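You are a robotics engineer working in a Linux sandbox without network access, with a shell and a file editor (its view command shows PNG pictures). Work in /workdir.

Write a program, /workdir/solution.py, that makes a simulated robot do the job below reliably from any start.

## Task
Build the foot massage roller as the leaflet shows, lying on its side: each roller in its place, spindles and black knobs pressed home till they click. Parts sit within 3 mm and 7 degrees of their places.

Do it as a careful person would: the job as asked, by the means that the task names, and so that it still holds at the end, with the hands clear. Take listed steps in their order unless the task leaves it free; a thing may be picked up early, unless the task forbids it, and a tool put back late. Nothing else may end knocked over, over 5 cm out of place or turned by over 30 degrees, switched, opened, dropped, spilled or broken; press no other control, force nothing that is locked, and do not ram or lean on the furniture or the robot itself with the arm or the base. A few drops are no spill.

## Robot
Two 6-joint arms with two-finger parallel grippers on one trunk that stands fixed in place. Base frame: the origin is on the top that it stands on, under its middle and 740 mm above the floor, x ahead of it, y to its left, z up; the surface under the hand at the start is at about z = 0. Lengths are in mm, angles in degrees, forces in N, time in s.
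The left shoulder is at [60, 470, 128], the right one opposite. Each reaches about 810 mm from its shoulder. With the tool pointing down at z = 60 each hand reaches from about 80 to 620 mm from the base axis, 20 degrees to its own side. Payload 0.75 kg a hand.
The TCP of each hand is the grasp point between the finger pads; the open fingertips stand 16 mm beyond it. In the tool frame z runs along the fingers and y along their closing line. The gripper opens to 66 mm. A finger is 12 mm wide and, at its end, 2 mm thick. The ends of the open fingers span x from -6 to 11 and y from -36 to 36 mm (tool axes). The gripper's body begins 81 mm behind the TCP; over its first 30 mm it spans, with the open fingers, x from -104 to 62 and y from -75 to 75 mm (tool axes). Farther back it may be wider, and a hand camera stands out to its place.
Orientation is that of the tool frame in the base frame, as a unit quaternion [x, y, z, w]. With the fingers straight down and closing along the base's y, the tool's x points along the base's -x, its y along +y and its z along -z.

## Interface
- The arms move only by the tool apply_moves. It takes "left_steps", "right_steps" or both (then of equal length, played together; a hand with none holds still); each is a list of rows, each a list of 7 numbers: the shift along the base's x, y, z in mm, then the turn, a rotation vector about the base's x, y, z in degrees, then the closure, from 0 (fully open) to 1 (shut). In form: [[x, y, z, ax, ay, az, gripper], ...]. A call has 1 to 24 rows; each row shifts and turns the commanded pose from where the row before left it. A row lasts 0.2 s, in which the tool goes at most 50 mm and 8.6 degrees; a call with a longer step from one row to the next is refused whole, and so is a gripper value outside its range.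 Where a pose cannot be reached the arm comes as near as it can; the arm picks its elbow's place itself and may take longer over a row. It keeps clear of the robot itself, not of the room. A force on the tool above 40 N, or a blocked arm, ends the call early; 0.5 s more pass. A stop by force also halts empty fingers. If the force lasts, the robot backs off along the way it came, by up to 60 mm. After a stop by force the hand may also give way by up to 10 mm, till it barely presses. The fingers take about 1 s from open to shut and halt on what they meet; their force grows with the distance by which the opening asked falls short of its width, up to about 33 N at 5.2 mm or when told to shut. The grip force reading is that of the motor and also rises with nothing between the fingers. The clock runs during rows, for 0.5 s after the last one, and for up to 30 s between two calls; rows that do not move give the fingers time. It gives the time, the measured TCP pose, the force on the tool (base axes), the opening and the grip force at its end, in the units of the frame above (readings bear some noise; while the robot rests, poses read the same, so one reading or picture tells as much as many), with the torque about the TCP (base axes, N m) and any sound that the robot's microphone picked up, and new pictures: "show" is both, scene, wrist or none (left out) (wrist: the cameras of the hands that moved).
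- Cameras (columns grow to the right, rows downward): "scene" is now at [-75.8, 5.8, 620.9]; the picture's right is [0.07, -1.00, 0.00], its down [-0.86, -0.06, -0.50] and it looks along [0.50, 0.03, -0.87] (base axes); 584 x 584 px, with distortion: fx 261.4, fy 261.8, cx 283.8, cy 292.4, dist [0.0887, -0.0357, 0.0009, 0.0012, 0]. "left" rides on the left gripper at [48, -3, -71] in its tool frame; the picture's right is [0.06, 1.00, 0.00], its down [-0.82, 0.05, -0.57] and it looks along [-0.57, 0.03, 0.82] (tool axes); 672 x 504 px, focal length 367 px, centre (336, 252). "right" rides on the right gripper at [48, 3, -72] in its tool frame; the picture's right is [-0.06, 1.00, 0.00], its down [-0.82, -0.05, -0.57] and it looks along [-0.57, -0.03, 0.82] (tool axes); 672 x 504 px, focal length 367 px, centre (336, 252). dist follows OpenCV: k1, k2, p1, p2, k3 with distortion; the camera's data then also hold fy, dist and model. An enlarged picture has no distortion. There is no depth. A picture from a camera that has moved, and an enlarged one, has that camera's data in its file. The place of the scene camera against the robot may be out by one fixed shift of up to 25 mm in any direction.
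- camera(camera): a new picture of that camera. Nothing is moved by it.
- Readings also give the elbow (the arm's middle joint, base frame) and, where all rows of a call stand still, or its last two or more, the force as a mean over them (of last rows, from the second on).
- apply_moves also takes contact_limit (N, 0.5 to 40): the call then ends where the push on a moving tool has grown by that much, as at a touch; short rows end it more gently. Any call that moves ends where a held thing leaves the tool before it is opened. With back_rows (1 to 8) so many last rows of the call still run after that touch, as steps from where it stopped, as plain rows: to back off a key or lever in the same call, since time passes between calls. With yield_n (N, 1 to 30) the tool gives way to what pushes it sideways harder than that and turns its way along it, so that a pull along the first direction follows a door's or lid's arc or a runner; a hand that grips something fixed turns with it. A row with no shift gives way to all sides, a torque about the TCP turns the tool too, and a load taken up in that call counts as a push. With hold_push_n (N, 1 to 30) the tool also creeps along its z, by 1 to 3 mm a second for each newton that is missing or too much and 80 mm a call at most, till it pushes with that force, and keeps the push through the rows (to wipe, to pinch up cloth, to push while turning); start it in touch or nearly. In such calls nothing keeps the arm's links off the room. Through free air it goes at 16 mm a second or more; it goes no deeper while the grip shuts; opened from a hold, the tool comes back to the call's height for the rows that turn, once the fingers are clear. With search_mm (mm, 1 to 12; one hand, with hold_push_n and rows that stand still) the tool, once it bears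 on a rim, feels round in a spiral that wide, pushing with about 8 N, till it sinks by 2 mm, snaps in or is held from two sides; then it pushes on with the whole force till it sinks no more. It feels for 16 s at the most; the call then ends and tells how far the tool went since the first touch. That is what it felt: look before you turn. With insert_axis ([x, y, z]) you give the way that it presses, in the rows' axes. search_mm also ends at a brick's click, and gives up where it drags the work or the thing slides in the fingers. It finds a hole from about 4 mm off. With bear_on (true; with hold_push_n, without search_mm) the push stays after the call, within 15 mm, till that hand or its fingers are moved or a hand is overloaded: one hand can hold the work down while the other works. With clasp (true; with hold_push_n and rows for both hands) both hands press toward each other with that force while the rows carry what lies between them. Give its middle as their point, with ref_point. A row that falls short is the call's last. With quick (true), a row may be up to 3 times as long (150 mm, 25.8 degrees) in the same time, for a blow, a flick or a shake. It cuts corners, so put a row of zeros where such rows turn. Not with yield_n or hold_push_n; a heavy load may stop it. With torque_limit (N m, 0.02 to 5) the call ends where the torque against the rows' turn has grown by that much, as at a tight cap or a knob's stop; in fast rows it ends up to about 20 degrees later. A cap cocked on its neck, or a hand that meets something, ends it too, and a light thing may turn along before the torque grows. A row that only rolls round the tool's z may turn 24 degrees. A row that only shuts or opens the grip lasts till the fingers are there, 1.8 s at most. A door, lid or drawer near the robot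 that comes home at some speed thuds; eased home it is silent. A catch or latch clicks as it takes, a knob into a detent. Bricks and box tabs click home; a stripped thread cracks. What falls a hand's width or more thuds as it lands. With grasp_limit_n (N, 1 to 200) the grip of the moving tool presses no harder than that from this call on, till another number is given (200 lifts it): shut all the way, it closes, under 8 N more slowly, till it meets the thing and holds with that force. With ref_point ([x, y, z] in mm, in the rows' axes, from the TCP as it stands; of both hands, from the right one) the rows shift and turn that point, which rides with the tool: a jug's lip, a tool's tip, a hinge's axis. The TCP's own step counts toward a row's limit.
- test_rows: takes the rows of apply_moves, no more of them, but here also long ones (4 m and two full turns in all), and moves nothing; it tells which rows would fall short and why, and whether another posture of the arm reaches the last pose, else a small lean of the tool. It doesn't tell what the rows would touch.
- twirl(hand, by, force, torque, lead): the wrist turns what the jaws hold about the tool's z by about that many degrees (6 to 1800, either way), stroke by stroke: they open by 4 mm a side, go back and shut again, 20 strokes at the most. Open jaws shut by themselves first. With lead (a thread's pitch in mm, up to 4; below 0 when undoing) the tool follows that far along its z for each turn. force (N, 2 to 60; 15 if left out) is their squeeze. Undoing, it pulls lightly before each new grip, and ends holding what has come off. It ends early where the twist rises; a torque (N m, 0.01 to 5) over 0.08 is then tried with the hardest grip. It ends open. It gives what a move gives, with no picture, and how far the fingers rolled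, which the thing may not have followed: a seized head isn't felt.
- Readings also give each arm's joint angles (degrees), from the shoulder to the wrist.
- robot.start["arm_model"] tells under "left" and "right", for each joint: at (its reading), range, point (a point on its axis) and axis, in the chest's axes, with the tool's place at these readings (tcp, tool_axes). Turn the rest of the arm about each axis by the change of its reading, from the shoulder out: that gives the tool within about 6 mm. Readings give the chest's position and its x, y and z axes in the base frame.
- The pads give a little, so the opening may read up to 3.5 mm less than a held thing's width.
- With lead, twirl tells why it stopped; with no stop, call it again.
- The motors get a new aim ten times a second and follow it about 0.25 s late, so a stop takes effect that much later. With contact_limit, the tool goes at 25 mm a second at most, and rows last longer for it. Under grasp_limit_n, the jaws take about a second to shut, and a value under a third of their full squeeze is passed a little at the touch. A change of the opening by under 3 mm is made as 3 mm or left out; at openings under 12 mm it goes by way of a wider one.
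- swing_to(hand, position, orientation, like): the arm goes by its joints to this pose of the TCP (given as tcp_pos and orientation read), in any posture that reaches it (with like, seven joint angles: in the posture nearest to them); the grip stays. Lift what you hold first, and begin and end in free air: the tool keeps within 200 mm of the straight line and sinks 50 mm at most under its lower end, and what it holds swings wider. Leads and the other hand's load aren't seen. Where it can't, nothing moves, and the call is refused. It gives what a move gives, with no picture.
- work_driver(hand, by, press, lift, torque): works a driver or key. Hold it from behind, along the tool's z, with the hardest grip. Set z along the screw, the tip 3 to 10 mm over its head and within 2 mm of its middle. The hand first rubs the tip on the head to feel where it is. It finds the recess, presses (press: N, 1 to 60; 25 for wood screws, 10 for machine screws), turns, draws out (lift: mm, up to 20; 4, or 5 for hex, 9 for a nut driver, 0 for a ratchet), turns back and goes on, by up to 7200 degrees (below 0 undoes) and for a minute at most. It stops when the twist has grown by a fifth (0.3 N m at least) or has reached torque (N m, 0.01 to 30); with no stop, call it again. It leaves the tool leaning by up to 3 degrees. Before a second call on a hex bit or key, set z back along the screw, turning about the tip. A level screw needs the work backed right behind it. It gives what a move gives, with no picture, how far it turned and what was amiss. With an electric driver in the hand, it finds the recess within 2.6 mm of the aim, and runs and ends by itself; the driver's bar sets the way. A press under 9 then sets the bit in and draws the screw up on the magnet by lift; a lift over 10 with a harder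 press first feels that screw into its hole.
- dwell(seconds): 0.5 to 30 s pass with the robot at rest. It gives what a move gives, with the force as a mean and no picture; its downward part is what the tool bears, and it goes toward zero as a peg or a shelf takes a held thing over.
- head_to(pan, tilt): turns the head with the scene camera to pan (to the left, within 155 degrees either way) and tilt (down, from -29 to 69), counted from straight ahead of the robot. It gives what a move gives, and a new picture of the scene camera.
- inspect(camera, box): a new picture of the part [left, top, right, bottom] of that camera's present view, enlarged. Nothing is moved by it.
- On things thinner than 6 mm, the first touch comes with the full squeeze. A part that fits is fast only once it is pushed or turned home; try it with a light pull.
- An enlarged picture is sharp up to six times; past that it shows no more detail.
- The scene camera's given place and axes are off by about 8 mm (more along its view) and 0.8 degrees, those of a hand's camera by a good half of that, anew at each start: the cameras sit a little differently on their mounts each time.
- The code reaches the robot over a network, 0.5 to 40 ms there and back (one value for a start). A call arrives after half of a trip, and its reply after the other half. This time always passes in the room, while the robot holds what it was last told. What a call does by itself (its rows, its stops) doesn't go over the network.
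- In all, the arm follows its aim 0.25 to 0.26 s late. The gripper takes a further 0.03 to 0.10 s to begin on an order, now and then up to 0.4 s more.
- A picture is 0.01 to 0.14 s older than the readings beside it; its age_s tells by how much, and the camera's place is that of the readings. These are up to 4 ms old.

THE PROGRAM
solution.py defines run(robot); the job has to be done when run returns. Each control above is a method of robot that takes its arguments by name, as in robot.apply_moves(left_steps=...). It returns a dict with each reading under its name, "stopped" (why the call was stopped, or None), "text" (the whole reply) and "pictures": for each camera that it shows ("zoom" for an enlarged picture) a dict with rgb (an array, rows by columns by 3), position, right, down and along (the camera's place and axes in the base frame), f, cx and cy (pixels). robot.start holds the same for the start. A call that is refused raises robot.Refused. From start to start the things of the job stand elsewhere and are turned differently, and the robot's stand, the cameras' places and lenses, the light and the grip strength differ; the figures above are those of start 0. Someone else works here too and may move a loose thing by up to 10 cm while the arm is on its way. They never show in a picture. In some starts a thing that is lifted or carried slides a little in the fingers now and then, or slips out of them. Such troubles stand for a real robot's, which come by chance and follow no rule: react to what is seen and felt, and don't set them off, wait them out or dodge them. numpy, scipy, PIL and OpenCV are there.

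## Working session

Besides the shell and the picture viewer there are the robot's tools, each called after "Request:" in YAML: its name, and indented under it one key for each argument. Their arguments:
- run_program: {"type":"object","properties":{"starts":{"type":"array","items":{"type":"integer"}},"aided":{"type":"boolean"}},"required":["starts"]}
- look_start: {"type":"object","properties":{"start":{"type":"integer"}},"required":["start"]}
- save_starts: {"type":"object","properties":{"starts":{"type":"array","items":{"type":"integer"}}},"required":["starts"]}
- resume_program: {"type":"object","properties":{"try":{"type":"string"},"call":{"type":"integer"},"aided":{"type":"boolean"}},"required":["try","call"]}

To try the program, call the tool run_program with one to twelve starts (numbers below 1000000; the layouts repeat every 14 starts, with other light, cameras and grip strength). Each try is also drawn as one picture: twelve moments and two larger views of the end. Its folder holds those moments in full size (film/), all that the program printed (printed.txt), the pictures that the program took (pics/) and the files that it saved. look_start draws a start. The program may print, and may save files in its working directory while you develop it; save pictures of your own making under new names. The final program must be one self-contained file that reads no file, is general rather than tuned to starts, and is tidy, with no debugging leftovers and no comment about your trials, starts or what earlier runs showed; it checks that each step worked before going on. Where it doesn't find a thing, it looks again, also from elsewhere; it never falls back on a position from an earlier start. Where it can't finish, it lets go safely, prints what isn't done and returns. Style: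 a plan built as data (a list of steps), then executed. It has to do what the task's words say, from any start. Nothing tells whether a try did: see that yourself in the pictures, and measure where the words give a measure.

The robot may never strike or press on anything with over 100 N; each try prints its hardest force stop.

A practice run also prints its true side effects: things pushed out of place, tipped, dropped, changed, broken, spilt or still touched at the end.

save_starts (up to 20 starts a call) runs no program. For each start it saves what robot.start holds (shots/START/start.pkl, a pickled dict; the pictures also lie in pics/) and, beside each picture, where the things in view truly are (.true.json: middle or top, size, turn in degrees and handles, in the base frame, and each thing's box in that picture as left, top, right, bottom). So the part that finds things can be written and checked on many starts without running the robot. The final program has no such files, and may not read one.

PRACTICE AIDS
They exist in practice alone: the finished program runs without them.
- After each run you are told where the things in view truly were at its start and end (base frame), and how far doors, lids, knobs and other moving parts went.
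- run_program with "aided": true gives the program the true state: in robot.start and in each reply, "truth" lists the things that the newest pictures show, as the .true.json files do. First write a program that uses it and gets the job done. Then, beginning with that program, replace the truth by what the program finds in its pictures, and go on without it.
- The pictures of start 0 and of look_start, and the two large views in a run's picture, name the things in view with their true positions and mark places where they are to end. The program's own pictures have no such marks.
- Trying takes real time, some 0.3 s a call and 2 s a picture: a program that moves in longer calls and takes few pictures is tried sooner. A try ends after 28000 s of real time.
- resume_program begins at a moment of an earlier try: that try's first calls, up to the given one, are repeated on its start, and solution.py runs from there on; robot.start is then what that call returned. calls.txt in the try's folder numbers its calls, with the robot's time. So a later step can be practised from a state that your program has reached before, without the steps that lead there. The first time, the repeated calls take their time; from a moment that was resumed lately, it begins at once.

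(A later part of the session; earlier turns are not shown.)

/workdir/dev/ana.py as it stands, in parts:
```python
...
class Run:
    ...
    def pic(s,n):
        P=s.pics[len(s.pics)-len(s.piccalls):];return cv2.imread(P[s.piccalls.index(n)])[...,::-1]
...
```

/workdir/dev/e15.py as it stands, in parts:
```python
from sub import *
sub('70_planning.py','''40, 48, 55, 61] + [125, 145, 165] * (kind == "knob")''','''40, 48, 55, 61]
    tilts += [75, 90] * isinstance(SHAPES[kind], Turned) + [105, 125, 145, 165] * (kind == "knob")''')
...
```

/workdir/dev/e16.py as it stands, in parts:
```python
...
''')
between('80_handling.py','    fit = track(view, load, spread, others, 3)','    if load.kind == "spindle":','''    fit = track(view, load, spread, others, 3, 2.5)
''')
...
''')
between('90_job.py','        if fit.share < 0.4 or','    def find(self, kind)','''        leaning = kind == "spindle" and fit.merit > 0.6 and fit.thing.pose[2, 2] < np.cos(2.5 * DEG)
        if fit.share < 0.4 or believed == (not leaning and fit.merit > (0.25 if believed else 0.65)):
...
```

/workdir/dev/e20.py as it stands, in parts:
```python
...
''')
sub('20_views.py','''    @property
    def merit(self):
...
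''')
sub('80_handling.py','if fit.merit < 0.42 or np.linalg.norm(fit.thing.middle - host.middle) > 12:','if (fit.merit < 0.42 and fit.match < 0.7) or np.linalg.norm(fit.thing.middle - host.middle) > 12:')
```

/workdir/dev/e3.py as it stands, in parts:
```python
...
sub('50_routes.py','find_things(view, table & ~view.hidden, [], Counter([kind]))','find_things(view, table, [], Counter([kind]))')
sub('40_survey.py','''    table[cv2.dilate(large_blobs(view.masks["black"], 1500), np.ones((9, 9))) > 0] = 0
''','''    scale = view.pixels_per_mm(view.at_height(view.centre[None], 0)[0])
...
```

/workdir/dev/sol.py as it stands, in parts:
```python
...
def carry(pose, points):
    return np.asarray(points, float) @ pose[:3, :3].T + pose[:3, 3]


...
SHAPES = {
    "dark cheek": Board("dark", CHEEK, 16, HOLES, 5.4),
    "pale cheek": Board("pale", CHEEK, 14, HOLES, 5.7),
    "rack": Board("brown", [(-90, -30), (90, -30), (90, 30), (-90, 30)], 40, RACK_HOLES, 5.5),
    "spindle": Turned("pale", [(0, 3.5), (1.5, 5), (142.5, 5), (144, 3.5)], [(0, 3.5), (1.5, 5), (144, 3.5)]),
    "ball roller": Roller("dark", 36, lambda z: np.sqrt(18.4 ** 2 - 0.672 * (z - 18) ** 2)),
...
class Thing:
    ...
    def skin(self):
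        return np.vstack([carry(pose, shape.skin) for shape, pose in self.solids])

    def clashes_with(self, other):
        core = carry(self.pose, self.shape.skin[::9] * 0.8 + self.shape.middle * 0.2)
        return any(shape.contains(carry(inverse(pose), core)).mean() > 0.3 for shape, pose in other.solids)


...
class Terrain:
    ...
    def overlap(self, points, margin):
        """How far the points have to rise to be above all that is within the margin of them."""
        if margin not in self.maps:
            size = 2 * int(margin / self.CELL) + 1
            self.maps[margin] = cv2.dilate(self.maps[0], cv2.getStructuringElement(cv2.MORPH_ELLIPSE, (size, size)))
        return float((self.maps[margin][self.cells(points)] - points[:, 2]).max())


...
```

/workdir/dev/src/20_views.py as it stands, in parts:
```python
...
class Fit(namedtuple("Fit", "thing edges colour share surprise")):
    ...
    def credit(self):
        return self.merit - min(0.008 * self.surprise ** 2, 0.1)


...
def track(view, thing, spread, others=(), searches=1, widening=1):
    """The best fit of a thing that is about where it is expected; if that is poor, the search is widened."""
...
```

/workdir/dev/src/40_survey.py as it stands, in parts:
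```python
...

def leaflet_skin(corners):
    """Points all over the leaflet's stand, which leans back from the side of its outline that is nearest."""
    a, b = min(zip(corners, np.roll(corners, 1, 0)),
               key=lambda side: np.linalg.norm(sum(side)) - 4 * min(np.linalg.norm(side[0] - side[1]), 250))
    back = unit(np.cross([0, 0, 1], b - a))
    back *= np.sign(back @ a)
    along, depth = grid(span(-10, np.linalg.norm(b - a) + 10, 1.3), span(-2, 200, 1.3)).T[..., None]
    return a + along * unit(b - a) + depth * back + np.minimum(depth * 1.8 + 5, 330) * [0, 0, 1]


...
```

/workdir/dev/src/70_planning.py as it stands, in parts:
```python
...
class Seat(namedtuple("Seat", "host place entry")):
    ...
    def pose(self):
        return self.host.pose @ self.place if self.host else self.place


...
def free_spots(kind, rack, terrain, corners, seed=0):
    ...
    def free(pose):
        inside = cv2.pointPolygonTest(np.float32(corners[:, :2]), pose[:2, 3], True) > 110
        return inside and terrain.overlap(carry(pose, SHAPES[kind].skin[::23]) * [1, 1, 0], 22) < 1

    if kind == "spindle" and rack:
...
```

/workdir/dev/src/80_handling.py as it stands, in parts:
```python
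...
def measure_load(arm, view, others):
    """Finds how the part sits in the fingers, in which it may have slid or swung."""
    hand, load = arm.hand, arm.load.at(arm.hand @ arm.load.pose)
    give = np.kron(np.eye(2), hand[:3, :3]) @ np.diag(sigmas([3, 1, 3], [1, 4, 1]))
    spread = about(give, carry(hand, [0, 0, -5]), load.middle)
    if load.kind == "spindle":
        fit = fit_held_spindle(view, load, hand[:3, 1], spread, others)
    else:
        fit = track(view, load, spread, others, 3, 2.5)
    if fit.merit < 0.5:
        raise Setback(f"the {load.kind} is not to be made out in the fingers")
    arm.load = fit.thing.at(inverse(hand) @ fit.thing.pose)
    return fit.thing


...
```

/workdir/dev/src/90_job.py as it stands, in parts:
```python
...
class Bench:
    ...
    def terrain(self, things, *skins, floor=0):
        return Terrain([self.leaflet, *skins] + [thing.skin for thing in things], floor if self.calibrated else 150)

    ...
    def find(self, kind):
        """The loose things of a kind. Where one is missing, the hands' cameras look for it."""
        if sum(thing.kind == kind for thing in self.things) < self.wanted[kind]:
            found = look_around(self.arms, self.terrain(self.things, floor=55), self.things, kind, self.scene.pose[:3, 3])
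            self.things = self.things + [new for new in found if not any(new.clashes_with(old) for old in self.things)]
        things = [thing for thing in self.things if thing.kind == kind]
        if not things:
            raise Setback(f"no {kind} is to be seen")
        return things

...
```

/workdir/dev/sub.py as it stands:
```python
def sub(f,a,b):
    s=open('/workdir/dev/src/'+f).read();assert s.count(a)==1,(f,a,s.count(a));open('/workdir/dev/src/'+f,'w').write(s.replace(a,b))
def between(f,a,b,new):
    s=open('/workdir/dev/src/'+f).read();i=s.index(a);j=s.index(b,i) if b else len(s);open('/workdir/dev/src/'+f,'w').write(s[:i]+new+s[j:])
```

```bash
cd /workdir/dev; cat > e21.py <<'EOF'
from sub import *
sub('20_views.py','''        return self.merit - min(0.008 * self.surprise ** 2, 0.1)
''','''        """What rival fits are ranked by. Reflections change colours, so the edges count for more."""
        return self.merit + 0.1 * (self.edges - self.colour) - min(0.008 * self.surprise ** 2, 0.15)
''')
sub('80_handling.py','fit = track(view, load, spread, others, 3, 2.5)','fit = track(view, load, spread, others, 3)')
sub('40_survey.py','''def leaflet_skin(''','''def inset(corners, point):
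    """How far within the outline of the table a point lies."""
    return cv2.pointPolygonTest(np.float32(corners[:, :2]), point[:2], True)


def leaflet_skin(''')
sub('70_planning.py','''        inside = cv2.pointPolygonTest(np.float32(corners[:, :2]), pose[:2, 3], True) > 110
        return inside and terrain.overlap(carry(pose, SHAPES[kind].skin[::23]) * [1, 1, 0], 22) < 1
''','''        return inset(corners, pose[:3, 3]) > 110 and terrain.overlap(carry(pose, SHAPES[kind].skin[::23]) * [1, 1, 0], 22) < 1
''')
sub('90_job.py','''            self.things = self.things + [new for new in found if not any(new.clashes_with(old) for old in self.things)]
''','''            self.things = self.things + [new for new in found if inset(self.corners, new.middle) > -30
                                         and not any(new.clashes_with(old) for old in self.things)]
''')
EOF
python3 e21.py; python3 mk.py setbacks=5; grep -v "settled" ../runs/042_start65/trace.txt | cut -c1-170 | grep -B12 -A8 REVIEW
```

```text
2093 lines
 104   224     spot spindle e0.95 c0.78 s1.00 d[ 0.4  0.3 -0. ][-0.1  0.1 -0. ]
 108   228     spot spindle e0.95 c0.65 s1.00 d[0.  0.2 0.4][-0.  -0.1  0. ]
 114   236    took gap 8.7
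 118   243     measure_load spindle e0.97 c0.86 s0.47 d[-0.  -0.2  0. ][ 0.4 -0.1  0. ]
 118   243       swing [-0. -0.  0.][0. 0. 0.] tip [223.1 -60.9  28.9]
 118   243     measure_host dark cheek e0.94 c0.88 s0.21 d[-0.1 -0.5 -0.2][0.  0.  0.1]
 122   247      dip 7.8 [235.9 -60.2  12.7] F3.7
 123   248      wiggle [236.1 -62.3   9. ] F3.2
 123   248    enter True miss[-0.4  1.6  6.6  0.1 -0.4  0.1] F3.2
 125   250    lowered miss[-0.7  1.4 -1.4  0.2 -0.2  0.1] F2.7 J[-69.8  31.2  73.3  -4.4  57.3  19.6]
 128   252    bottomed miss[-0.2  0.4 -1.   0.4  0.2 -0.2] F3.3
 136   263     measure_piece spindle e0.91 c0.86 s1.00 d[-3.4  4.5 -0.1][-3.8 -2.9 -0. ]
 136   263   REVIEW changed 0
 137   263     measure_piece spindle e0.92 c0.85 s1.00 d[-3.5  4.5 -0.1][-3.8 -2.9 -0. ]
 137   263   survey 22 missing {} lying [] cheek [230.7  10.6  -0.1] pieces 0
 137   263 STEP spindle 4 (cpu 65 mem 227)
 137   263   move spindle [233.7 -59.6  77.3] right tilt0 J[70.4 22.5 80.1 -7.  78.5 58.3] -> dark cheek [237.1 -64.1   5.4]
 141   273     spot spindle e0.79 c0.83 s1.00 d[-0.  -0.4  0.2][-0.2  0.5 -0. ]
 143   275     spot spindle e0.90 c0.89 s1.00 d[-0.1  0.6  0.3][ 0.1 -0.6  0. ]
 147   281    took gap 8.4
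 150   284     measure_load spindle e0.96 c0.92 s0.63 d[ 0.3  0.  -0.3][-0.  -0.6 -0. ]
```

Request:
run_program:
  starts: [71,72,74,75,76,77,78,79,80,81,82,83]

```text
start 71: the program ran to its end; ended at 1497 s after 1059 calls; force stops 0; side effects: none; picture: runs/043_start71/film.png
truly, at the start (base frame, mm): dark cheek middle [234.0, -5.0, 8.0], turned -96.0 degrees; pale cheek middle [97.0, 17.0, 7.0], turned -93.0 degrees; ball roller middle [110.0, 186.0, 18.0], turned -108.0 degrees; ribbed roller middle [207.0, 135.0, 18.0], turned -69.0 degrees; ball roller middle [122.0, 342.0, 18.0], turned -106.0 degrees; ribbed roller middle [232.0, -158.0, 18.0], turned -125.0 degrees; studded roller middle [132.0, 274.0, 18.0], turned -88.0 degrees; ribbed roller middle [209.0, 206.0, 18.0], turned -101.0 degrees; spool roller middle [96.0, -163.0, 27.0], turned -81.0 degrees; spool roller middle [17.0, -277.0, 27.0], turned -117.0 degrees; studded roller middle [10.0, -111.0, 18.0], turned -114.0 degrees; ball roller middle [190.0, -235.0, 18.0], turned -101.0 degrees; studded roller middle [181.0, -322.0, 18.0], turned -88.0 degrees; wooden spindle middle [298.0, 300.0, 78.0], turned -80.0 degrees; end knob middle [368.0, -60.0, 10.0], turned -115.0 degrees; wooden spindle middle [306.0, 257.0, 78.0], turned -80.0 degrees
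truly, at the end (base frame, mm): dark cheek middle [231.0, 1.0, 8.0], turned -96.0 degrees; pale cheek middle [231.0, 1.0, 131.0], turned -96.0 degrees; ball roller middle [243.0, 76.0, 34.0], turned -95.0 degrees; ribbed roller middle [242.0, 76.0, 70.0], turned -75.0 degrees; ball roller middle [243.0, 76.0, 106.0], turned -30.0 degrees; ribbed roller middle [242.0, 25.0, 34.0], turned 177.0 degrees; studded roller middle [242.0, 25.0, 70.0], turned -159.0 degrees; ribbed roller middle [243.0, 25.0, 106.0], turned -37.0 degrees; spool roller middle [238.0, -24.0, 43.0], turned -164.0 degrees; spool roller middle [237.0, -24.0, 97.0], turned 151.0 degrees; studded roller middle [228.0, -73.0, 106.0], turned -169.0 degrees; ball roller middle [227.0, -73.0, 70.0], turned -83.0 degrees; studded roller middle [227.0, -73.0, 34.0], turned -124.0 degrees; end knob middle [242.0, 76.0, 148.0], turned -157.0 degrees; wooden spindle middle [237.0, -24.0, 76.0], turned -62.0 degrees; end knob middle [237.0, -24.0, 148.0], turned -28.0 degrees
the ribbed roller of layer 1 on spindle 2: the ribbed roller is no longer where it was
The foot massage roller is built.

start 72: the program ran to its end; ended at 1405 s after 970 calls; force stops 0; side effects: none; picture: runs/043_start72/film.png
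truly, at the start (base frame, mm): dark cheek middle [198.0, 13.0, 8.0], turned -83.0 degrees; pale cheek middle [107.0, 42.0, 7.0], turned -86.0 degrees; ball roller middle [279.0, 299.0, 18.0], turned -83.0 degrees; ribbed roller middle [113.0, 208.0, 18.0], turned -92.0 degrees; ball roller middle [22.0, 303.0, 18.0], turned -117.0 degrees; ribbed roller middle [221.0, -154.0, 18.0], turned -80.0 degrees; studded roller middle [170.0, 279.0, 18.0], turned -100.0 degrees; ribbed roller middle [212.0, 157.0, 18.0], turned -67.0 degrees; spool roller middle [156.0, -137.0, 27.0], turned -83.0 degrees; spool roller middle [130.0, -323.0, 27.0], turned -114.0 degrees; studded roller middle [73.0, -242.0, 18.0], turned -89.0 degrees; ball roller middle [239.0, -224.0, 18.0], turned -72.0 degrees; studded roller middle [227.0, -342.0, 18.0], turned -82.0 degrees; wooden spindle middle [361.0, 348.0, 78.0], turned -92.0 degrees; end knob middle [339.0, -48.0, 10.0], turned -86.0 degrees; wooden spindle middle [360.0, 304.0, 78.0], turned -92.0 degrees
truly, at the end (base frame, mm): dark cheek middle [197.0, 8.0, 8.0], turned -84.0 degrees; pale cheek middle [196.0, 8.0, 131.0], turned -84.0 degrees; ball roller middle [192.0, 84.0, 34.0], turned -113.0 degrees; ribbed roller middle [192.0, 83.0, 70.0], turned -44.0 degrees; ribbed roller middle [202.0, 34.0, 106.0], turned -97.0 degrees; studded roller middle [203.0, 34.0, 70.0], turned -101.0 degrees; ribbed roller middle [203.0, 34.0, 34.0], turned -171.0 degrees; spool roller middle [208.0, -16.0, 97.0], turned -153.0 degrees; spool roller middle [208.0, -16.0, 43.0], turned -131.0 degrees; studded roller middle [209.0, -67.0, 106.0], turned -147.0 degrees; ball roller middle [208.0, -66.0, 70.0], turned -35.0 degrees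; studded roller middle [209.0, -66.0, 34.0], turned -40.0 degrees; wooden spindle middle [209.0, -66.0, 76.0], turned -124.0 degrees; end knob middle [192.0, 83.0, 148.0], turned -92.0 degrees; end knob middle [203.0, 34.0, 148.0], turned -101.0 degrees; end knob middle [208.0, -16.0, 148.0], turned 60.0 degrees
The foot massage roller is built.

start 74: the program ran to its end; ended at 1657 s after 1156 calls; force stops 0; side effects: none; picture: runs/043_start74/film.png
truly, at the start (base frame, mm): dark cheek middle [124.0, 24.0, 8.0], turned 92.0 degrees; pale cheek middle [292.0, -45.0, 7.0], turned 90.0 degrees; ball roller middle [170.0, -228.0, 18.0], turned 66.0 degrees; ribbed roller middle [191.0, -50.0, 18.0], turned 82.0 degrees; ball roller middle [170.0, -301.0, 18.0], turned 121.0 degrees; ribbed roller middle [200.0, 80.0, 18.0], turned 68.0 degrees; studded roller middle [256.0, -254.0, 18.0], turned 87.0 degrees; ribbed roller middle [148.0, -126.0, 18.0], turned 95.0 degrees; spool roller middle [276.0, 178.0, 27.0], turned 116.0 degrees; spool roller middle [198.0, 361.0, 27.0], turned 75.0 degrees; studded roller middle [340.0, 234.0, 18.0], turned 92.0 degrees; ball roller middle [172.0, 183.0, 18.0], turned 84.0 degrees; studded roller middle [100.0, 325.0, 18.0], turned 87.0 degrees; wooden spindle middle [76.0, -274.0, 78.0], turned 104.0 degrees; end knob middle [19.0, 177.0, 10.0], turned 86.0 degrees; wooden spindle middle [65.0, -231.0, 78.0], turned 104.0 degrees
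truly, at the end (base frame, mm): dark cheek middle [267.0, 4.0, 8.0], turned 79.0 degrees; pale cheek middle [266.0, 3.0, 131.0], turned 79.0 degrees; ball roller middle [249.0, -69.0, 34.0], turned 97.0 degrees; ribbed roller middle [254.0, -19.0, 34.0], turned 32.0 degrees; ball roller middle [249.0, -68.0, 106.0], turned -176.0 degrees; ribbed roller middle [254.0, -20.0, 106.0], turned 78.0 degrees; studded roller middle [254.0, -18.0, 70.0], turned 99.0 degrees; ribbed roller middle [249.0, -69.0, 70.0], turned -18.0 degrees; spool roller middle [263.0, 31.0, 43.0], turned 33.0 degrees; spool roller middle [263.0, 30.0, 97.0], turned -9.0 degrees; studded roller middle [279.0, 78.0, 34.0], turned -54.0 degrees; ball roller middle [278.0, 78.0, 70.0], turned 44.0 degrees; studded roller middle [278.0, 79.0, 106.0], turned -177.0 degrees; end knob middle [278.0, 78.0, 148.0], turned 148.0 degrees; end knob middle [254.0, -19.0, 148.0], turned -16.0 degrees; end knob middle [249.0, -69.0, 148.0], turned 174.0 degrees
The foot massage roller is built.

start 75: the program ran to its end; ended at 502 s after 308 calls; force stops 0; side effects: none; picture: runs/043_start75/film.png
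truly, at the start (base frame, mm): dark cheek middle [225.0, -6.0, 8.0], turned -79.0 degrees; pale cheek middle [102.0, -75.0, 7.0], turned -87.0 degrees; ball roller middle [196.0, 312.0, 18.0], turned -117.0 degrees; ribbed roller middle [43.0, 124.0, 18.0], turned -71.0 degrees; ball roller middle [194.0, 214.0, 18.0], turned -95.0 degrees; ribbed roller middle [194.0, -163.0, 18.0], turned -81.0 degrees; studded roller middle [21.0, 246.0, 18.0], turned -104.0 degrees; ribbed roller middle [126.0, 188.0, 18.0], turned -75.0 degrees; spool roller middle [29.0, -111.0, 27.0], turned -79.0 degrees; spool roller middle [222.0, -355.0, 27.0], turned -114.0 degrees; studded roller middle [57.0, -229.0, 18.0], turned -99.0 degrees; ball roller middle [187.0, -238.0, 18.0], turned -80.0 degrees; studded roller middle [206.0, -296.0, 18.0], turned -72.0 degrees; wooden spindle middle [330.0, 307.0, 78.0], turned -105.0 degrees; end knob middle [253.0, -191.0, 10.0], turned -76.0 degrees; wooden spindle middle [318.0, 265.0, 78.0], turned -105.0 degrees
truly, at the end (base frame, mm): dark cheek middle [216.0, -13.0, 8.0], turned -73.0 degrees; pale cheek middle [344.0, -372.0, 7.0], turned -98.0 degrees; ball roller middle [196.0, 312.0, 18.0], turned -117.0 degrees; ribbed roller middle [43.0, 124.0, 18.0], turned -71.0 degrees; ball roller middle [194.0, 214.0, 18.0], turned -95.0 degrees; ribbed roller middle [194.0, -163.0, 18.0], turned -81.0 degrees; studded roller middle [21.0, 246.0, 18.0], turned -104.0 degrees; ribbed roller middle [126.0, 188.0, 18.0], turned -75.0 degrees; spool roller middle [29.0, -111.0, 27.0], turned -79.0 degrees; spool roller middle [222.0, -355.0, 27.0], turned -114.0 degrees; studded roller middle [57.0, -229.0, 18.0], turned -99.0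 degrees; ball roller middle [187.0, -238.0, 18.0], turned -80.0 degrees; studded roller middle [206.0, -296.0, 18.0], turned -72.0 degrees; wooden spindle middle [241.0, -84.0, 76.0], turned -92.0 degrees; end knob middle [253.0, -191.0, 10.0], turned -76.0 degrees; wooden spindle middle [217.0, 13.0, 76.0], turned -116.0 degrees
spindle 1: no way is found to move the part
spindle 1: no way is found to move the part
spindle 1: no way is found to move the part
spindle 1: no way is found to move the part
spindle 1: no way is found to move the part
halted

start 76: the program ran to its end; ended at 1331 s after 967 calls; force stops 0; side effects: none; picture: runs/043_start76/film.png
truly, at the start (base frame, mm): dark cheek middle [268.0, 44.0, 8.0], turned -94.0 degrees; pale cheek middle [161.0, 43.0, 7.0], turned -102.0 degrees; ball roller middle [217.0, 285.0, 18.0], turned -105.0 degrees; ribbed roller middle [66.0, 182.0, 18.0], turned -115.0 degrees; ball roller middle [23.0, 298.0, 18.0], turned -107.0 degrees; ribbed roller middle [235.0, -138.0, 18.0], turned -108.0 degrees; studded roller middle [138.0, 263.0, 18.0], turned -63.0 degrees; ribbed roller middle [180.0, 200.0, 18.0], turned -97.0 degrees; spool roller middle [8.0, -95.0, 27.0], turned -64.0 degrees; spool roller middle [156.0, -309.0, 27.0], turned -106.0 degrees; studded roller middle [126.0, -106.0, 18.0], turned -61.0 degrees; ball roller middle [205.0, -202.0, 18.0], turned -92.0 degrees; studded roller middle [105.0, -231.0, 18.0], turned -53.0 degrees; end knob middle [311.0, -87.0, 10.0], turned -96.0 degrees; end knob middle [312.0, -156.0, 10.0], turned -94.0 degrees; wooden spindle middle [302.0, 286.0, 78.0], turned -103.0 degrees
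truly, at the end (base frame, mm): dark cheek middle [262.0, 46.0, 8.0], turned -94.0 degrees; pale cheek middle [261.0, 46.0, 131.0], turned -94.0 degrees; ball roller middle [271.0, 121.0, 34.0], turned -180.0 degrees; ribbed roller middle [271.0, 121.0, 70.0], turned -45.0 degrees; ball roller middle [271.0, 121.0, 106.0], turned -17.0 degrees; ribbed roller middle [272.0, 70.0, 106.0], turned -173.0 degrees; studded roller middle [272.0, 70.0, 70.0], turned -173.0 degrees; ribbed roller middle [273.0, 70.0, 34.0], turned -137.0 degrees; spool roller middle [269.0, 20.0, 97.0], turned -87.0 degrees; spool roller middle [268.0, 20.0, 43.0], turned 22.0 degrees; studded roller middle [260.0, -29.0, 34.0], turned -77.0 degrees; ball roller middle [260.0, -29.0, 70.0], turned -70.0 degrees; studded roller middle [260.0, -29.0, 106.0], turned -156.0 degrees; wooden spindle middle [260.0, -30.0, 76.0], turned -95.0 degrees; end knob middle [271.0, 120.0, 148.0], turned -151.0 degrees; end knob middle [272.0, 70.0, 148.0], turned -147.0 degrees
the studded roller of layer 2 on spindle 2: the studded roller is no longer where it was
The foot massage roller is built.

start 77: the program ran to its end; ended at 1376 s after 970 calls; force stops 0; side effects: none; picture: runs/043_start77/film.png
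truly, at the start (base frame, mm): dark cheek middle [209.0, -1.0, 8.0], turned -81.0 degrees; pale cheek middle [101.0, 18.0, 7.0], turned -91.0 degrees; ball roller middle [205.0, 254.0, 18.0], turned -116.0 degrees; ribbed roller middle [64.0, 176.0, 18.0], turned -95.0 degrees; ball roller middle [30.0, 260.0, 18.0], turned -122.0 degrees; ribbed roller middle [126.0, -155.0, 18.0], turned -88.0 degrees; studded roller middle [166.0, 328.0, 18.0], turned -107.0 degrees; ribbed roller middle [211.0, 171.0, 18.0], turned -75.0 degrees; spool roller middle [27.0, -100.0, 27.0], turned -102.0 degrees; spool roller middle [-2.0, -276.0, 27.0], turned -124.0 degrees; studded roller middle [52.0, -192.0, 18.0], turned -96.0 degrees; ball roller middle [224.0, -216.0, 18.0], turned -106.0 degrees; studded roller middle [353.0, -258.0, 18.0], turned -65.0 degrees; wooden spindle middle [343.0, 213.0, 78.0], turned -107.0 degrees; end knob middle [304.0, -37.0, 10.0], turned -82.0 degrees; wooden spindle middle [330.0, 171.0, 78.0], turned -107.0 degrees
truly, at the end (base frame, mm): dark cheek middle [206.0, 2.0, 8.0], turned -80.0 degrees; pale cheek middle [207.0, 1.0, 131.0], turned -80.0 degrees; ball roller middle [198.0, 77.0, 34.0], turned -131.0 degrees; ribbed roller middle [198.0, 77.0, 70.0], turned -64.0 degrees; ribbed roller middle [210.0, 28.0, 106.0], turned -158.0 degrees; studded roller middle [211.0, 29.0, 70.0], turned -127.0 degrees; ribbed roller middle [211.0, 28.0, 34.0], turned -80.0 degrees; spool roller middle [218.0, -21.0, 43.0], turned -142.0 degrees; spool roller middle [219.0, -22.0, 97.0], turned 140.0 degrees; studded roller middle [223.0, -71.0, 106.0], turned -146.0 degrees; ball roller middle [223.0, -71.0, 70.0], turned -69.0 degrees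; studded roller middle [222.0, -71.0, 34.0], turned -28.0 degrees; end knob middle [222.0, -72.0, 148.0], turned -60.0 degrees; end knob middle [211.0, 28.0, 148.0], turned -71.0 degrees; end knob middle [219.0, -22.0, 148.0], turned -3.0 degrees; end knob middle [197.0, 76.0, 148.0], turned -132.0 degrees
The foot massage roller is built.

start 78: the program ran to its end; ended at 1373 s after 963 calls; force stops 0; side effects: none; picture: runs/043_start78/film.png
truly, at the start (base frame, mm): dark cheek middle [268.0, 9.0, 8.0], turned -85.0 degrees; pale cheek middle [120.0, 44.0, 7.0], turned -84.0 degrees; ball roller middle [190.0, 253.0, 18.0], turned -98.0 degrees; ribbed roller middle [125.0, 189.0, 18.0], turned -97.0 degrees; ball roller middle [124.0, 348.0, 18.0], turned -73.0 degrees; ribbed roller middle [205.0, -148.0, 18.0], turned -113.0 degrees; studded roller middle [85.0, 280.0, 18.0], turned -81.0 degrees; ribbed roller middle [194.0, 188.0, 18.0], turned -105.0 degrees; spool roller middle [96.0, -119.0, 27.0], turned -69.0 degrees; spool roller middle [121.0, -337.0, 27.0], turned -59.0 degrees; studded roller middle [26.0, -198.0, 18.0], turned -101.0 degrees; ball roller middle [184.0, -235.0, 18.0], turned -86.0 degrees; studded roller middle [215.0, -317.0, 18.0], turned -66.0 degrees; wooden spindle middle [342.0, 302.0, 78.0], turned -117.0 degrees; end knob middle [202.0, -48.0, 10.0], turned -67.0 degrees; wooden spindle middle [322.0, 263.0, 78.0], turned -117.0 degrees
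truly, at the end (base frame, mm): dark cheek middle [264.0, 6.0, 8.0], turned -86.0 degrees; pale cheek middle [263.0, 5.0, 131.0], turned -86.0 degrees; ball roller middle [263.0, 81.0, 34.0], turned -103.0 degrees; ribbed roller middle [262.0, 80.0, 70.0], turned -37.0 degrees; ribbed roller middle [270.0, 32.0, 106.0], turned -164.0 degrees; studded roller middle [270.0, 31.0, 70.0], turned 22.0 degrees; ribbed roller middle [270.0, 31.0, 34.0], turned 179.0 degrees; spool roller middle [274.0, -19.0, 43.0], turned -127.0 degrees; spool roller middle [274.0, -19.0, 97.0], turned -111.0 degrees; studded roller middle [272.0, -69.0, 106.0], turned -155.0 degrees; ball roller middle [272.0, -69.0, 70.0], turned -63.0 degrees; studded roller middle [272.0, -69.0, 34.0], turned 0.0 degrees; wooden spindle middle [273.0, -69.0, 76.0], turned -100.0 degrees; end knob middle [262.0, 81.0, 148.0], turned 50.0 degrees; wooden spindle middle [274.0, -19.0, 76.0], turned -98.0 degrees; end knob middle [271.0, 31.0, 148.0], turned -144.0 degrees
the spool roller of layer 2 on spindle 3: the spool roller is no longer where it was
The foot massage roller is built.

start 79: the program ran to its end; ended at 1486 s after 1037 calls; force stops 0; side effects: none; picture: runs/043_start79/film.png
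truly, at the start (base frame, mm): dark cheek middle [228.0, 16.0, 8.0], turned -85.0 degrees; pale cheek middle [102.0, -19.0, 7.0], turned -93.0 degrees; ball roller middle [225.0, 256.0, 18.0], turned -118.0 degrees; ribbed roller middle [131.0, 204.0, 18.0], turned -86.0 degrees; ball roller middle [35.0, 324.0, 18.0], turned -81.0 degrees; ribbed roller middle [250.0, -160.0, 18.0], turned -98.0 degrees; studded roller middle [23.0, 197.0, 18.0], turned -105.0 degrees; ribbed roller middle [99.0, 125.0, 18.0], turned -125.0 degrees; spool roller middle [72.0, -163.0, 27.0], turned -76.0 degrees; spool roller middle [52.0, -271.0, 27.0], turned -124.0 degrees; studded roller middle [134.0, -194.0, 18.0], turned -114.0 degrees; ball roller middle [249.0, -231.0, 18.0], turned -86.0 degrees; studded roller middle [148.0, -336.0, 18.0], turned -114.0 degrees; wooden spindle middle [329.0, 299.0, 78.0], turned -94.0 degrees; end knob middle [333.0, -34.0, 10.0], turned -80.0 degrees; wooden spindle middle [326.0, 255.0, 78.0], turned -94.0 degrees
truly, at the end (base frame, mm): dark cheek middle [226.0, 17.0, 8.0], turned -87.0 degrees; pale cheek middle [225.0, 17.0, 131.0], turned -87.0 degrees; ball roller middle [225.0, 92.0, 34.0], turned -150.0 degrees; ribbed roller middle [233.0, 43.0, 34.0], turned -30.0 degrees; ribbed roller middle [233.0, 42.0, 106.0], turned -133.0 degrees; studded roller middle [234.0, -57.0, 106.0], turned -38.0 degrees; ribbed roller middle [226.0, 92.0, 70.0], turned -13.0 degrees; spool roller middle [236.0, -7.0, 97.0], turned -142.0 degrees; spool roller middle [237.0, -8.0, 43.0], turned 177.0 degrees; studded roller middle [234.0, -57.0, 34.0], turned -117.0 degrees; ball roller middle [234.0, -57.0, 70.0], turned -41.0 degrees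; studded roller middle [233.0, 42.0, 70.0], turned 171.0 degrees; end knob middle [234.0, -58.0, 148.0], turned -109.0 degrees; end knob middle [236.0, -7.0, 148.0], turned -93.0 degrees; end knob middle [225.0, 92.0, 148.0], turned 13.0 degrees; wooden spindle middle [236.0, -7.0, 76.0], turned -75.0 degrees
the ribbed roller of layer 2 on spindle 1: the ribbed roller is no longer where it was
The foot massage roller is built.

start 80: the program ran to its end; ended at 1319 s after 906 calls; force stops 0; side effects: none; picture: runs/043_start80/film.png
truly, at the start (base frame, mm): dark cheek middle [214.0, 143.0, 8.0], turned -122.0 degrees; pale cheek middle [89.0, 149.0, 7.0], turned -88.0 degrees; ball roller middle [199.0, 381.0, 18.0], turned -72.0 degrees; ribbed roller middle [131.0, 289.0, 18.0], turned -90.0 degrees; ball roller middle [227.0, 466.0, 18.0], turned -76.0 degrees; ribbed roller middle [191.0, -43.0, 18.0], turned -69.0 degrees; studded roller middle [64.0, 301.0, 18.0], turned -66.0 degrees; ribbed roller middle [216.0, 291.0, 18.0], turned -67.0 degrees; spool roller middle [97.0, -11.0, 27.0], turned -96.0 degrees; spool roller middle [90.0, -225.0, 27.0], turned -55.0 degrees; studded roller middle [24.0, -102.0, 18.0], turned -112.0 degrees; ball roller middle [219.0, -119.0, 18.0], turned -71.0 degrees; studded roller middle [107.0, -92.0, 18.0], turned -125.0 degrees; wooden spindle middle [360.0, 455.0, 78.0], turned -90.0 degrees; end knob middle [345.0, 71.0, 10.0], turned -109.0 degrees; wooden spindle middle [361.0, 411.0, 78.0], turned -90.0 degrees
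truly, at the end (base frame, mm): dark cheek middle [210.0, 147.0, 8.0], turned -120.0 degrees; pale cheek middle [210.0, 148.0, 131.0], turned -120.0 degrees; ball roller middle [250.0, 210.0, 106.0], turned -133.0 degrees; ball roller middle [175.0, 80.0, 70.0], turned -130.0 degrees; ribbed roller middle [250.0, 210.0, 70.0], turned -32.0 degrees; studded roller middle [229.0, 165.0, 70.0], turned 26.0 degrees; ribbed roller middle [229.0, 164.0, 34.0], turned -137.0 degrees; spool roller middle [204.0, 122.0, 97.0], turned -16.0 degrees; spool roller middle [205.0, 122.0, 43.0], turned -92.0 degrees; ball roller middle [250.0, 210.0, 34.0], turned -80.0 degrees; studded roller middle [175.0, 81.0, 34.0], turned -168.0 degrees; end knob middle [250.0, 210.0, 148.0], turned -115.0 degrees; end knob middle [230.0, 165.0, 148.0], turned -108.0 degrees; end knob middle [175.0, 81.0, 148.0], turned -92.0 degrees; end knob middle [204.0, 122.0, 148.0], turned -80.0 degrees; spindle rack middle [358.0, 389.0, 20.0], turned -90.0 degrees
The foot massage roller is built.

start 81: the program ran to its end; ended at 1508 s after 1049 calls; force stops 0; side effects: none; picture: runs/043_start81/film.png
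truly, at the start (base frame, mm): dark cheek middle [186.0, -20.0, 8.0], turned -103.0 degrees; pale cheek middle [90.0, -25.0, 7.0], turned -90.0 degrees; ball roller middle [201.0, 245.0, 18.0], turned -75.0 degrees; ribbed roller middle [90.0, 162.0, 18.0], turned -95.0 degrees; ball roller middle [31.0, 291.0, 18.0], turned -117.0 degrees; ribbed roller middle [288.0, -88.0, 18.0], turned -91.0 degrees; studded roller middle [122.0, 242.0, 18.0], turned -125.0 degrees; ribbed roller middle [211.0, 142.0, 18.0], turned -81.0 degrees; spool roller middle [17.0, -95.0, 27.0], turned -84.0 degrees; spool roller middle [18.0, -313.0, 27.0], turned -81.0 degrees; studded roller middle [-7.0, -198.0, 18.0], turned -115.0 degrees; ball roller middle [243.0, -259.0, 18.0], turned -63.0 degrees; studded roller middle [122.0, -301.0, 18.0], turned -74.0 degrees; wooden spindle middle [298.0, 210.0, 78.0], turned -73.0 degrees; end knob middle [386.0, -147.0, 10.0], turned -90.0 degrees; wooden spindle middle [310.0, 168.0, 78.0], turned -73.0 degrees
truly, at the end (base frame, mm): dark cheek middle [183.0, -25.0, 8.0], turned -102.0 degrees; pale cheek middle [182.0, -25.0, 131.0], turned -102.0 degrees; ball roller middle [202.0, 47.0, 34.0], turned -97.0 degrees; ribbed roller middle [196.0, -3.0, 106.0], turned -33.0 degrees; ball roller middle [202.0, 48.0, 106.0], turned -28.0 degrees; ribbed roller middle [196.0, -3.0, 34.0], turned 6.0 degrees; studded roller middle [196.0, -3.0, 70.0], turned -85.0 degrees; ribbed roller middle [202.0, 47.0, 70.0], turned -28.0 degrees; spool roller middle [186.0, -51.0, 43.0], turned -92.0 degrees; spool roller middle [186.0, -52.0, 97.0], turned -130.0 degrees; studded roller middle [171.0, -99.0, 106.0], turned -174.0 degrees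; ball roller middle [170.0, -99.0, 70.0], turned -81.0 degrees; studded roller middle [171.0, -100.0, 34.0], turned -103.0 degrees; end knob middle [202.0, 47.0, 148.0], turned -84.0 degrees; wooden spindle middle [186.0, -52.0, 76.0], turned -102.0 degrees; end knob middle [171.0, -99.0, 148.0], turned -130.0 degrees
the pale cheek: the pale cheek slipped out of the fingers
The foot massage roller is built.

start 82: the program ran to its end; ended at 1405 s after 966 calls; force stops 0; side effects: none; picture: runs/043_start82/film.png
truly, at the start (base frame, mm): dark cheek middle [234.0, -39.0, 8.0], turned -105.0 degrees; pale cheek middle [116.0, -11.0, 7.0], turned -76.0 degrees; ball roller middle [230.0, 110.0, 18.0], turned -76.0 degrees; ribbed roller middle [99.0, 166.0, 18.0], turned -109.0 degrees; ball roller middle [48.0, 230.0, 18.0], turned -84.0 degrees; ribbed roller middle [339.0, -67.0, 18.0], turned -54.0 degrees; studded roller middle [135.0, 257.0, 18.0], turned -54.0 degrees; ribbed roller middle [320.0, 126.0, 18.0], turned -92.0 degrees; spool roller middle [24.0, -126.0, 27.0], turned -87.0 degrees; spool roller middle [4.0, -244.0, 27.0], turned -90.0 degrees; studded roller middle [139.0, -158.0, 18.0], turned -94.0 degrees; ball roller middle [225.0, -213.0, 18.0], turned -104.0 degrees; studded roller middle [83.0, -269.0, 18.0], turned -124.0 degrees; wooden spindle middle [307.0, 323.0, 78.0], turned -70.0 degrees; end knob middle [172.0, -223.0, 10.0], turned -67.0 degrees; wooden spindle middle [322.0, 282.0, 78.0], turned -70.0 degrees
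truly, at the end (base frame, mm): dark cheek middle [232.0, -44.0, 8.0], turned -102.0 degrees; pale cheek middle [232.0, -44.0, 131.0], turned -102.0 degrees; ball roller middle [251.0, 29.0, 34.0], turned -59.0 degrees; ribbed roller middle [246.0, -21.0, 106.0], turned -41.0 degrees; ball roller middle [250.0, 29.0, 106.0], turned -25.0 degrees; ribbed roller middle [246.0, -20.0, 34.0], turned 7.0 degrees; studded roller middle [246.0, -20.0, 70.0], turned 25.0 degrees; ribbed roller middle [251.0, 29.0, 70.0], turned -61.0 degrees; spool roller middle [235.0, -70.0, 43.0], turned -81.0 degrees; spool roller middle [235.0, -69.0, 97.0], turned -116.0 degrees; studded roller middle [220.0, -118.0, 34.0], turned -157.0 degrees; ball roller middle [221.0, -118.0, 70.0], turned -80.0 degrees; studded roller middle [220.0, -118.0, 106.0], turned 137.0 degrees; end knob middle [220.0, -118.0, 148.0], turned -85.0 degrees; end knob middle [245.0, -21.0, 148.0], turned 22.0 degrees; wooden spindle middle [245.0, -21.0, 76.0], turned -42.0 degrees
The foot massage roller is built.

start 83: the program ran to its end; ended at 1475 s after 1027 calls; force stops 0; side effects: none; picture: runs/043_start83/film.png
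truly, at the start (base frame, mm): dark cheek middle [146.0, -2.0, 8.0], turned 88.0 degrees; pale cheek middle [253.0, -5.0, 7.0], turned 107.0 degrees; ball roller middle [127.0, -222.0, 18.0], turned 109.0 degrees; ribbed roller middle [236.0, -148.0, 18.0], turned 56.0 degrees; ball roller middle [252.0, -278.0, 18.0], turned 90.0 degrees; ribbed roller middle [193.0, 182.0, 18.0], turned 120.0 degrees; studded roller middle [306.0, -218.0, 18.0], turned 98.0 degrees; ribbed roller middle [77.0, -55.0, 18.0], turned 94.0 degrees; spool roller middle [358.0, 80.0, 27.0], turned 95.0 degrees; spool roller middle [245.0, 332.0, 27.0], turned 123.0 degrees; studded roller middle [98.0, 272.0, 18.0], turned 80.0 degrees; ball roller middle [126.0, 153.0, 18.0], turned 125.0 degrees; studded roller middle [236.0, 254.0, 18.0], turned 121.0 degrees; wooden spindle middle [40.0, -256.0, 78.0], turned 90.0 degrees; end knob middle [75.0, 80.0, 10.0], turned 63.0 degrees; wooden spindle middle [40.0, -212.0, 78.0], turned 90.0 degrees
truly, at the end (base frame, mm): dark cheek middle [243.0, 1.0, 8.0], turned 75.0 degrees; pale cheek middle [244.0, 0.0, 131.0], turned 75.0 degrees; ball roller middle [221.0, -71.0, 106.0], turned 45.0 degrees; ribbed roller middle [229.0, -21.0, 34.0], turned -29.0 degrees; ball roller middle [221.0, -71.0, 34.0], turned 104.0 degrees; ribbed roller middle [229.0, -22.0, 106.0], turned 162.0 degrees; studded roller middle [229.0, -20.0, 70.0], turned 124.0 degrees; ribbed roller middle [221.0, -71.0, 70.0], turned 135.0 degrees; spool roller middle [242.0, 27.0, 43.0], turned 51.0 degrees; spool roller middle [241.0, 27.0, 97.0], turned 22.0 degrees; studded roller middle [259.0, 74.0, 106.0], turned 134.0 degrees; ball roller middle [259.0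, 74.0, 70.0], turned 166.0 degrees; studded roller middle [259.0, 74.0, 34.0], turned 50.0 degrees; end knob middle [221.0, -71.0, 148.0], turned 87.0 degrees; end knob middle [259.0, 74.0, 148.0], turned 168.0 degrees; end knob middle [229.0, -21.0, 148.0], turned 147.0 degrees
The foot massage roller is built.
```

```bash
cd /workdir/runs/043_start75; grep -v "settled" trace.txt | cut -c1-170 | awk '/STEP spindle 1/{f=1} f' | head -50
```

```text
 298   495 STEP spindle 1 (cpu 55 mem 266)
 298   495   SETBACK no way is found to move the part
 300   495   survey 19 missing {} lying ['spindle'] cheek [220.3 -13.5  -0.1] pieces 3
 300   495 STEP spindle 1 (cpu 57 mem 266)
 300   495   SETBACK no way is found to move the part
 302   495   survey 19 missing {} lying ['spindle'] cheek [220.3 -13.5  -0. ] pieces 3
 302   495 STEP spindle 1 (cpu 58 mem 266)
 302   495   SETBACK no way is found to move the part
 304   495   survey 19 missing {} lying ['spindle'] cheek [220.3 -13.5  -0. ] pieces 3
 304   495 STEP spindle 1 (cpu 60 mem 266)
 304   495   SETBACK no way is found to move the part
 306   495   survey 19 missing {} lying ['spindle'] cheek [220.3 -13.5  -0. ] pieces 3
 306   495 STEP spindle 1 (cpu 61 mem 266)
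 306   495   SETBACK no way is found to move the part
 308   495   survey 19 missing {} lying ['spindle'] cheek [220.3 -13.5  -0. ] pieces 3
 308   495 STEP spindle 1 (cpu 62 mem 266)
```

```bash
cd /workdir/runs; grep -v "settled\|dip \|wiggle" 043_start81/trace.txt | cut -c1-170 | grep -B5 -A4 SETBACK; for s in 043_start*; do echo $s $(grep -c REVIEW $s/trace.txt) $(grep -c "enter False" $s/trace.txt) $(grep -c "  move" $s/trace.txt); done | tr '\n' ';'
```

```text
 769  1130   move pale cheek [368.2 378.1   7.2] left tilt20 J[-10.6  16.5 113.4  -9.4  70.3 148.8] -> dark cheek [194.1 -29.3 123.9]
 774  1142     spot pale cheek e0.94 c0.89 s0.68 d[-1.2 -0.8  0.1][-0.1  0.4  0. ]
 776  1145     spot pale cheek e0.90 c0.92 s0.65 d[ 0.1 -0.3  0.2][-0.   0.1 -0.1]
 779  1149    took gap 42.1
 781  1154    ! None stopped in row 10 (left hand): the held thing left the tool; the commanded pose is now the measured one
 781  1154   SETBACK the pale cheek slipped out of the fingers
 786  1161     measure_piece pale cheek e0.21 c0.00 s1.05 d[ 0.4 -0.6  0.1][-0.  0.  0.]
 786  1161   survey 7 missing {} lying [] cheek [194.3 -28.5  -0.1] pieces 15
 786  1161 STEP the pale cheek (cpu 125 mem 239)
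 786  1161   move pale cheek [333.9 325.4   7. ] left tilt20 J[-17.8  11.6 121.2 -16.7  63.  131.7] -> dark cheek [194.2 -29.2 123.9]
043_start71 0 1 22;043_start72 0 0 21;043_start74 1 2 24;043_start75 0 0 4;043_start76 0 0 21;043_start77 0 0 21;043_start78 0 0 22;043_start79 0 0 22;043_start80 0 0 20;043_start81 0 0 23;043_start82 0 0 21;043_start83 0 0 23;
```

```bash
cd /workdir/runs/043_start75; grep -v "settled" trace.txt | cut -c1-170 | awk '$1>=150 && $1<=298' | grep -v "spot\|measure_piece\|bear_down\|snap"
```

```text
 150   306   survey 21 missing {} lying ['spindle'] cheek [228.4  -4.9  -0. ] pieces 1
 150   306 STEP pressing home spindle 4 (cpu 44 mem 227)
 154   314     measure_host dark cheek e0.93 c0.86 s1.08 d[ 0.1 -0.1 -0.2][ 0.  0. -0.]
 170   332   survey 21 missing {} lying ['spindle'] cheek [228.5  -4.9  -0. ] pieces 1
 170   332 STEP spindle 3 (cpu 46 mem 227)
 170   332   move spindle [296.2 178.2  78. ] left tilt10 J[-47.1   2.6 109.2  -8.2  62.5  51.1] -> dark cheek [238.  -28.6   5.5]
 179   346    took gap 8.6
 183   352     measure_load spindle e0.94 c0.78 s0.71 d[-0.1 -0.6  0.6][-0.2  0.2  0. ]
 183   352       swing [-0.   0.2  0.2][-0.1 -0.   0. ] tip [240.3 -40.8  35.7]
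 183   352     measure_host dark cheek e0.88 c0.83 s0.40 d[-0.4  0.7 -0.9][ 0.1 -0.  -0. ]
 191   360      dip 8.0 [236.9 -27.   12. ] F-0.4
 192   361      wiggle [238.2 -30.   12.3] F3.6
 193   362      wiggle [238.4 -30.3  12.1] F4.3
 194   362      wiggle [238.3 -30.3  11.9] F4.5
 195   363      dip -3.5 [238.  -29.5  15.5] F-3.0
 196   364      dip -3.5 [238.1 -29.9  19.5] F-3.1
 202   370      dip 7.8 [237.5 -29.1  12.6] F4.2
 203   371      wiggle [238.2 -28.8   9.1] F3.3
 203   371    enter True miss[-0.6  1.   6.  -0.7 -0.5 -1.9] F3.3
 204   372    lowered miss[-0.1 -0.4  0.1 -1.1 -0.5 -1.1] F0.8 J[-69.6  31.1  66.6  -1.3  74.5   8.4]
 207   374    bottomed miss[-0.8  1.   0.1  0.4  0.1  0.1] F1.5
 216   386   survey 20 missing {} lying ['spindle'] cheek [229.3  -6.   -0. ] pieces 2
 216   386 STEP pressing home spindle 3 (cpu 48 mem 229)
 220   394     measure_host dark cheek e0.93 c0.89 s0.44 d[ 0.  -0.1 -0.7][-0. -0.  0.]
 234   410   survey 20 missing {} lying ['spindle'] cheek [229.4  -6.1  -0. ] pieces 2
 234   410 STEP spindle 2 (cpu 49 mem 229)
 234   410   move spindle [319.6 263.3  78. ] left tilt0 J[-38.4  -0.6 112.6   0.2  68.8   6. ] -> dark cheek [229.5  19.4   5.5]
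 243   422    took gap 8.6
 248   429     measure_load spindle e0.89 c0.92 s0.60 d[0.1 0.7 0.6][ 1.4 -0.6 -0. ]
 248   429       swing [0.  0.1 0.3][-0.2  0.   0. ] tip [229.3  11.7  30.8]
 248   429     measure_host dark cheek e0.38 c0.41 s0.51 d[-6.1 -4.6  0.5][ 0.  -0.1  0.1]
 248   429   SETBACK the dark cheek is not where it was
 253   437   survey 19 missing {} lying ['spindle'] cheek [224.  -12.6  -0. ] pieces 2
 257   445     measure_load spindle e0.88 c0.82 s0.60 d[-0.1 -0.1  0. ][-0.2  0.2  0. ]
 257   445       swing [-0.1  0.1  0.2][-0.1 -0.  -0. ] tip [223.3   1.5  30.3]
 257   445     measure_host dark cheek e0.83 c0.82 s0.46 d[-3.4 -0.3 -0.4][-0.  -0.   2.5]
 264   452      dip 7.9 [218.   12.4  14.7] F4.6
 265   453      dip 4.7 [218.   12.5  14.5] F1.9
 266   454      wiggle [217.6  11.7  11. ] F1.3
 266   454    enter True miss[ 0.8  0.7  4.5 -0.6 -0.2  2.5] F1.3
 269   457    lowered miss[ 0.4 -1.  -0.2 -1.2 -0.4  0.7] F0.9 J[-70.8  27.8  71.7   0.3  81.1 -14.1]
 271   459    bottomed miss[-0.2 -0.2 -0.1  0.2  0.1 -0.2] F5.1
 279   469   survey 19 missing {} lying ['spindle'] cheek [220.3 -13.6  -0.1] pieces 3
 279   469 STEP pressing home spindle 2 (cpu 54 mem 266)
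 283   477     measure_host dark cheek e0.83 c0.85 s1.63 d[ 0.1 -0.1 -0.3][ 0.  -0.1 -0. ]
 298   495   survey 19 missing {} lying ['spindle'] cheek [220.3 -13.5  -0.1] pieces 3
 298   495 STEP spindle 1 (cpu 55 mem 266)
 298   495   SETBACK no way is found to move the part
```

```bash
cd /workdir/dev; python3 - <<'EOF'
from ana import *
R=Run('043_start75');print([ (t[0],t[1][:3,3].round(),t[1][:3,2].round(1)) for t in R.states[-1]['things'] if t[0]=='spindle'])
print(R.piccalls[-8:]);a=R.pic(R.piccalls[-2]);print(a.shape);cv2.imwrite('m1.png',a[...,::-1])
EOF
```

```text
[('spindle', array([406., 118.,   5.]), array([-1. , -0.2,  0. ]))]
[301, 302, 303, 304, 305, 306, 307, 308]
(584, 584, 3)
```

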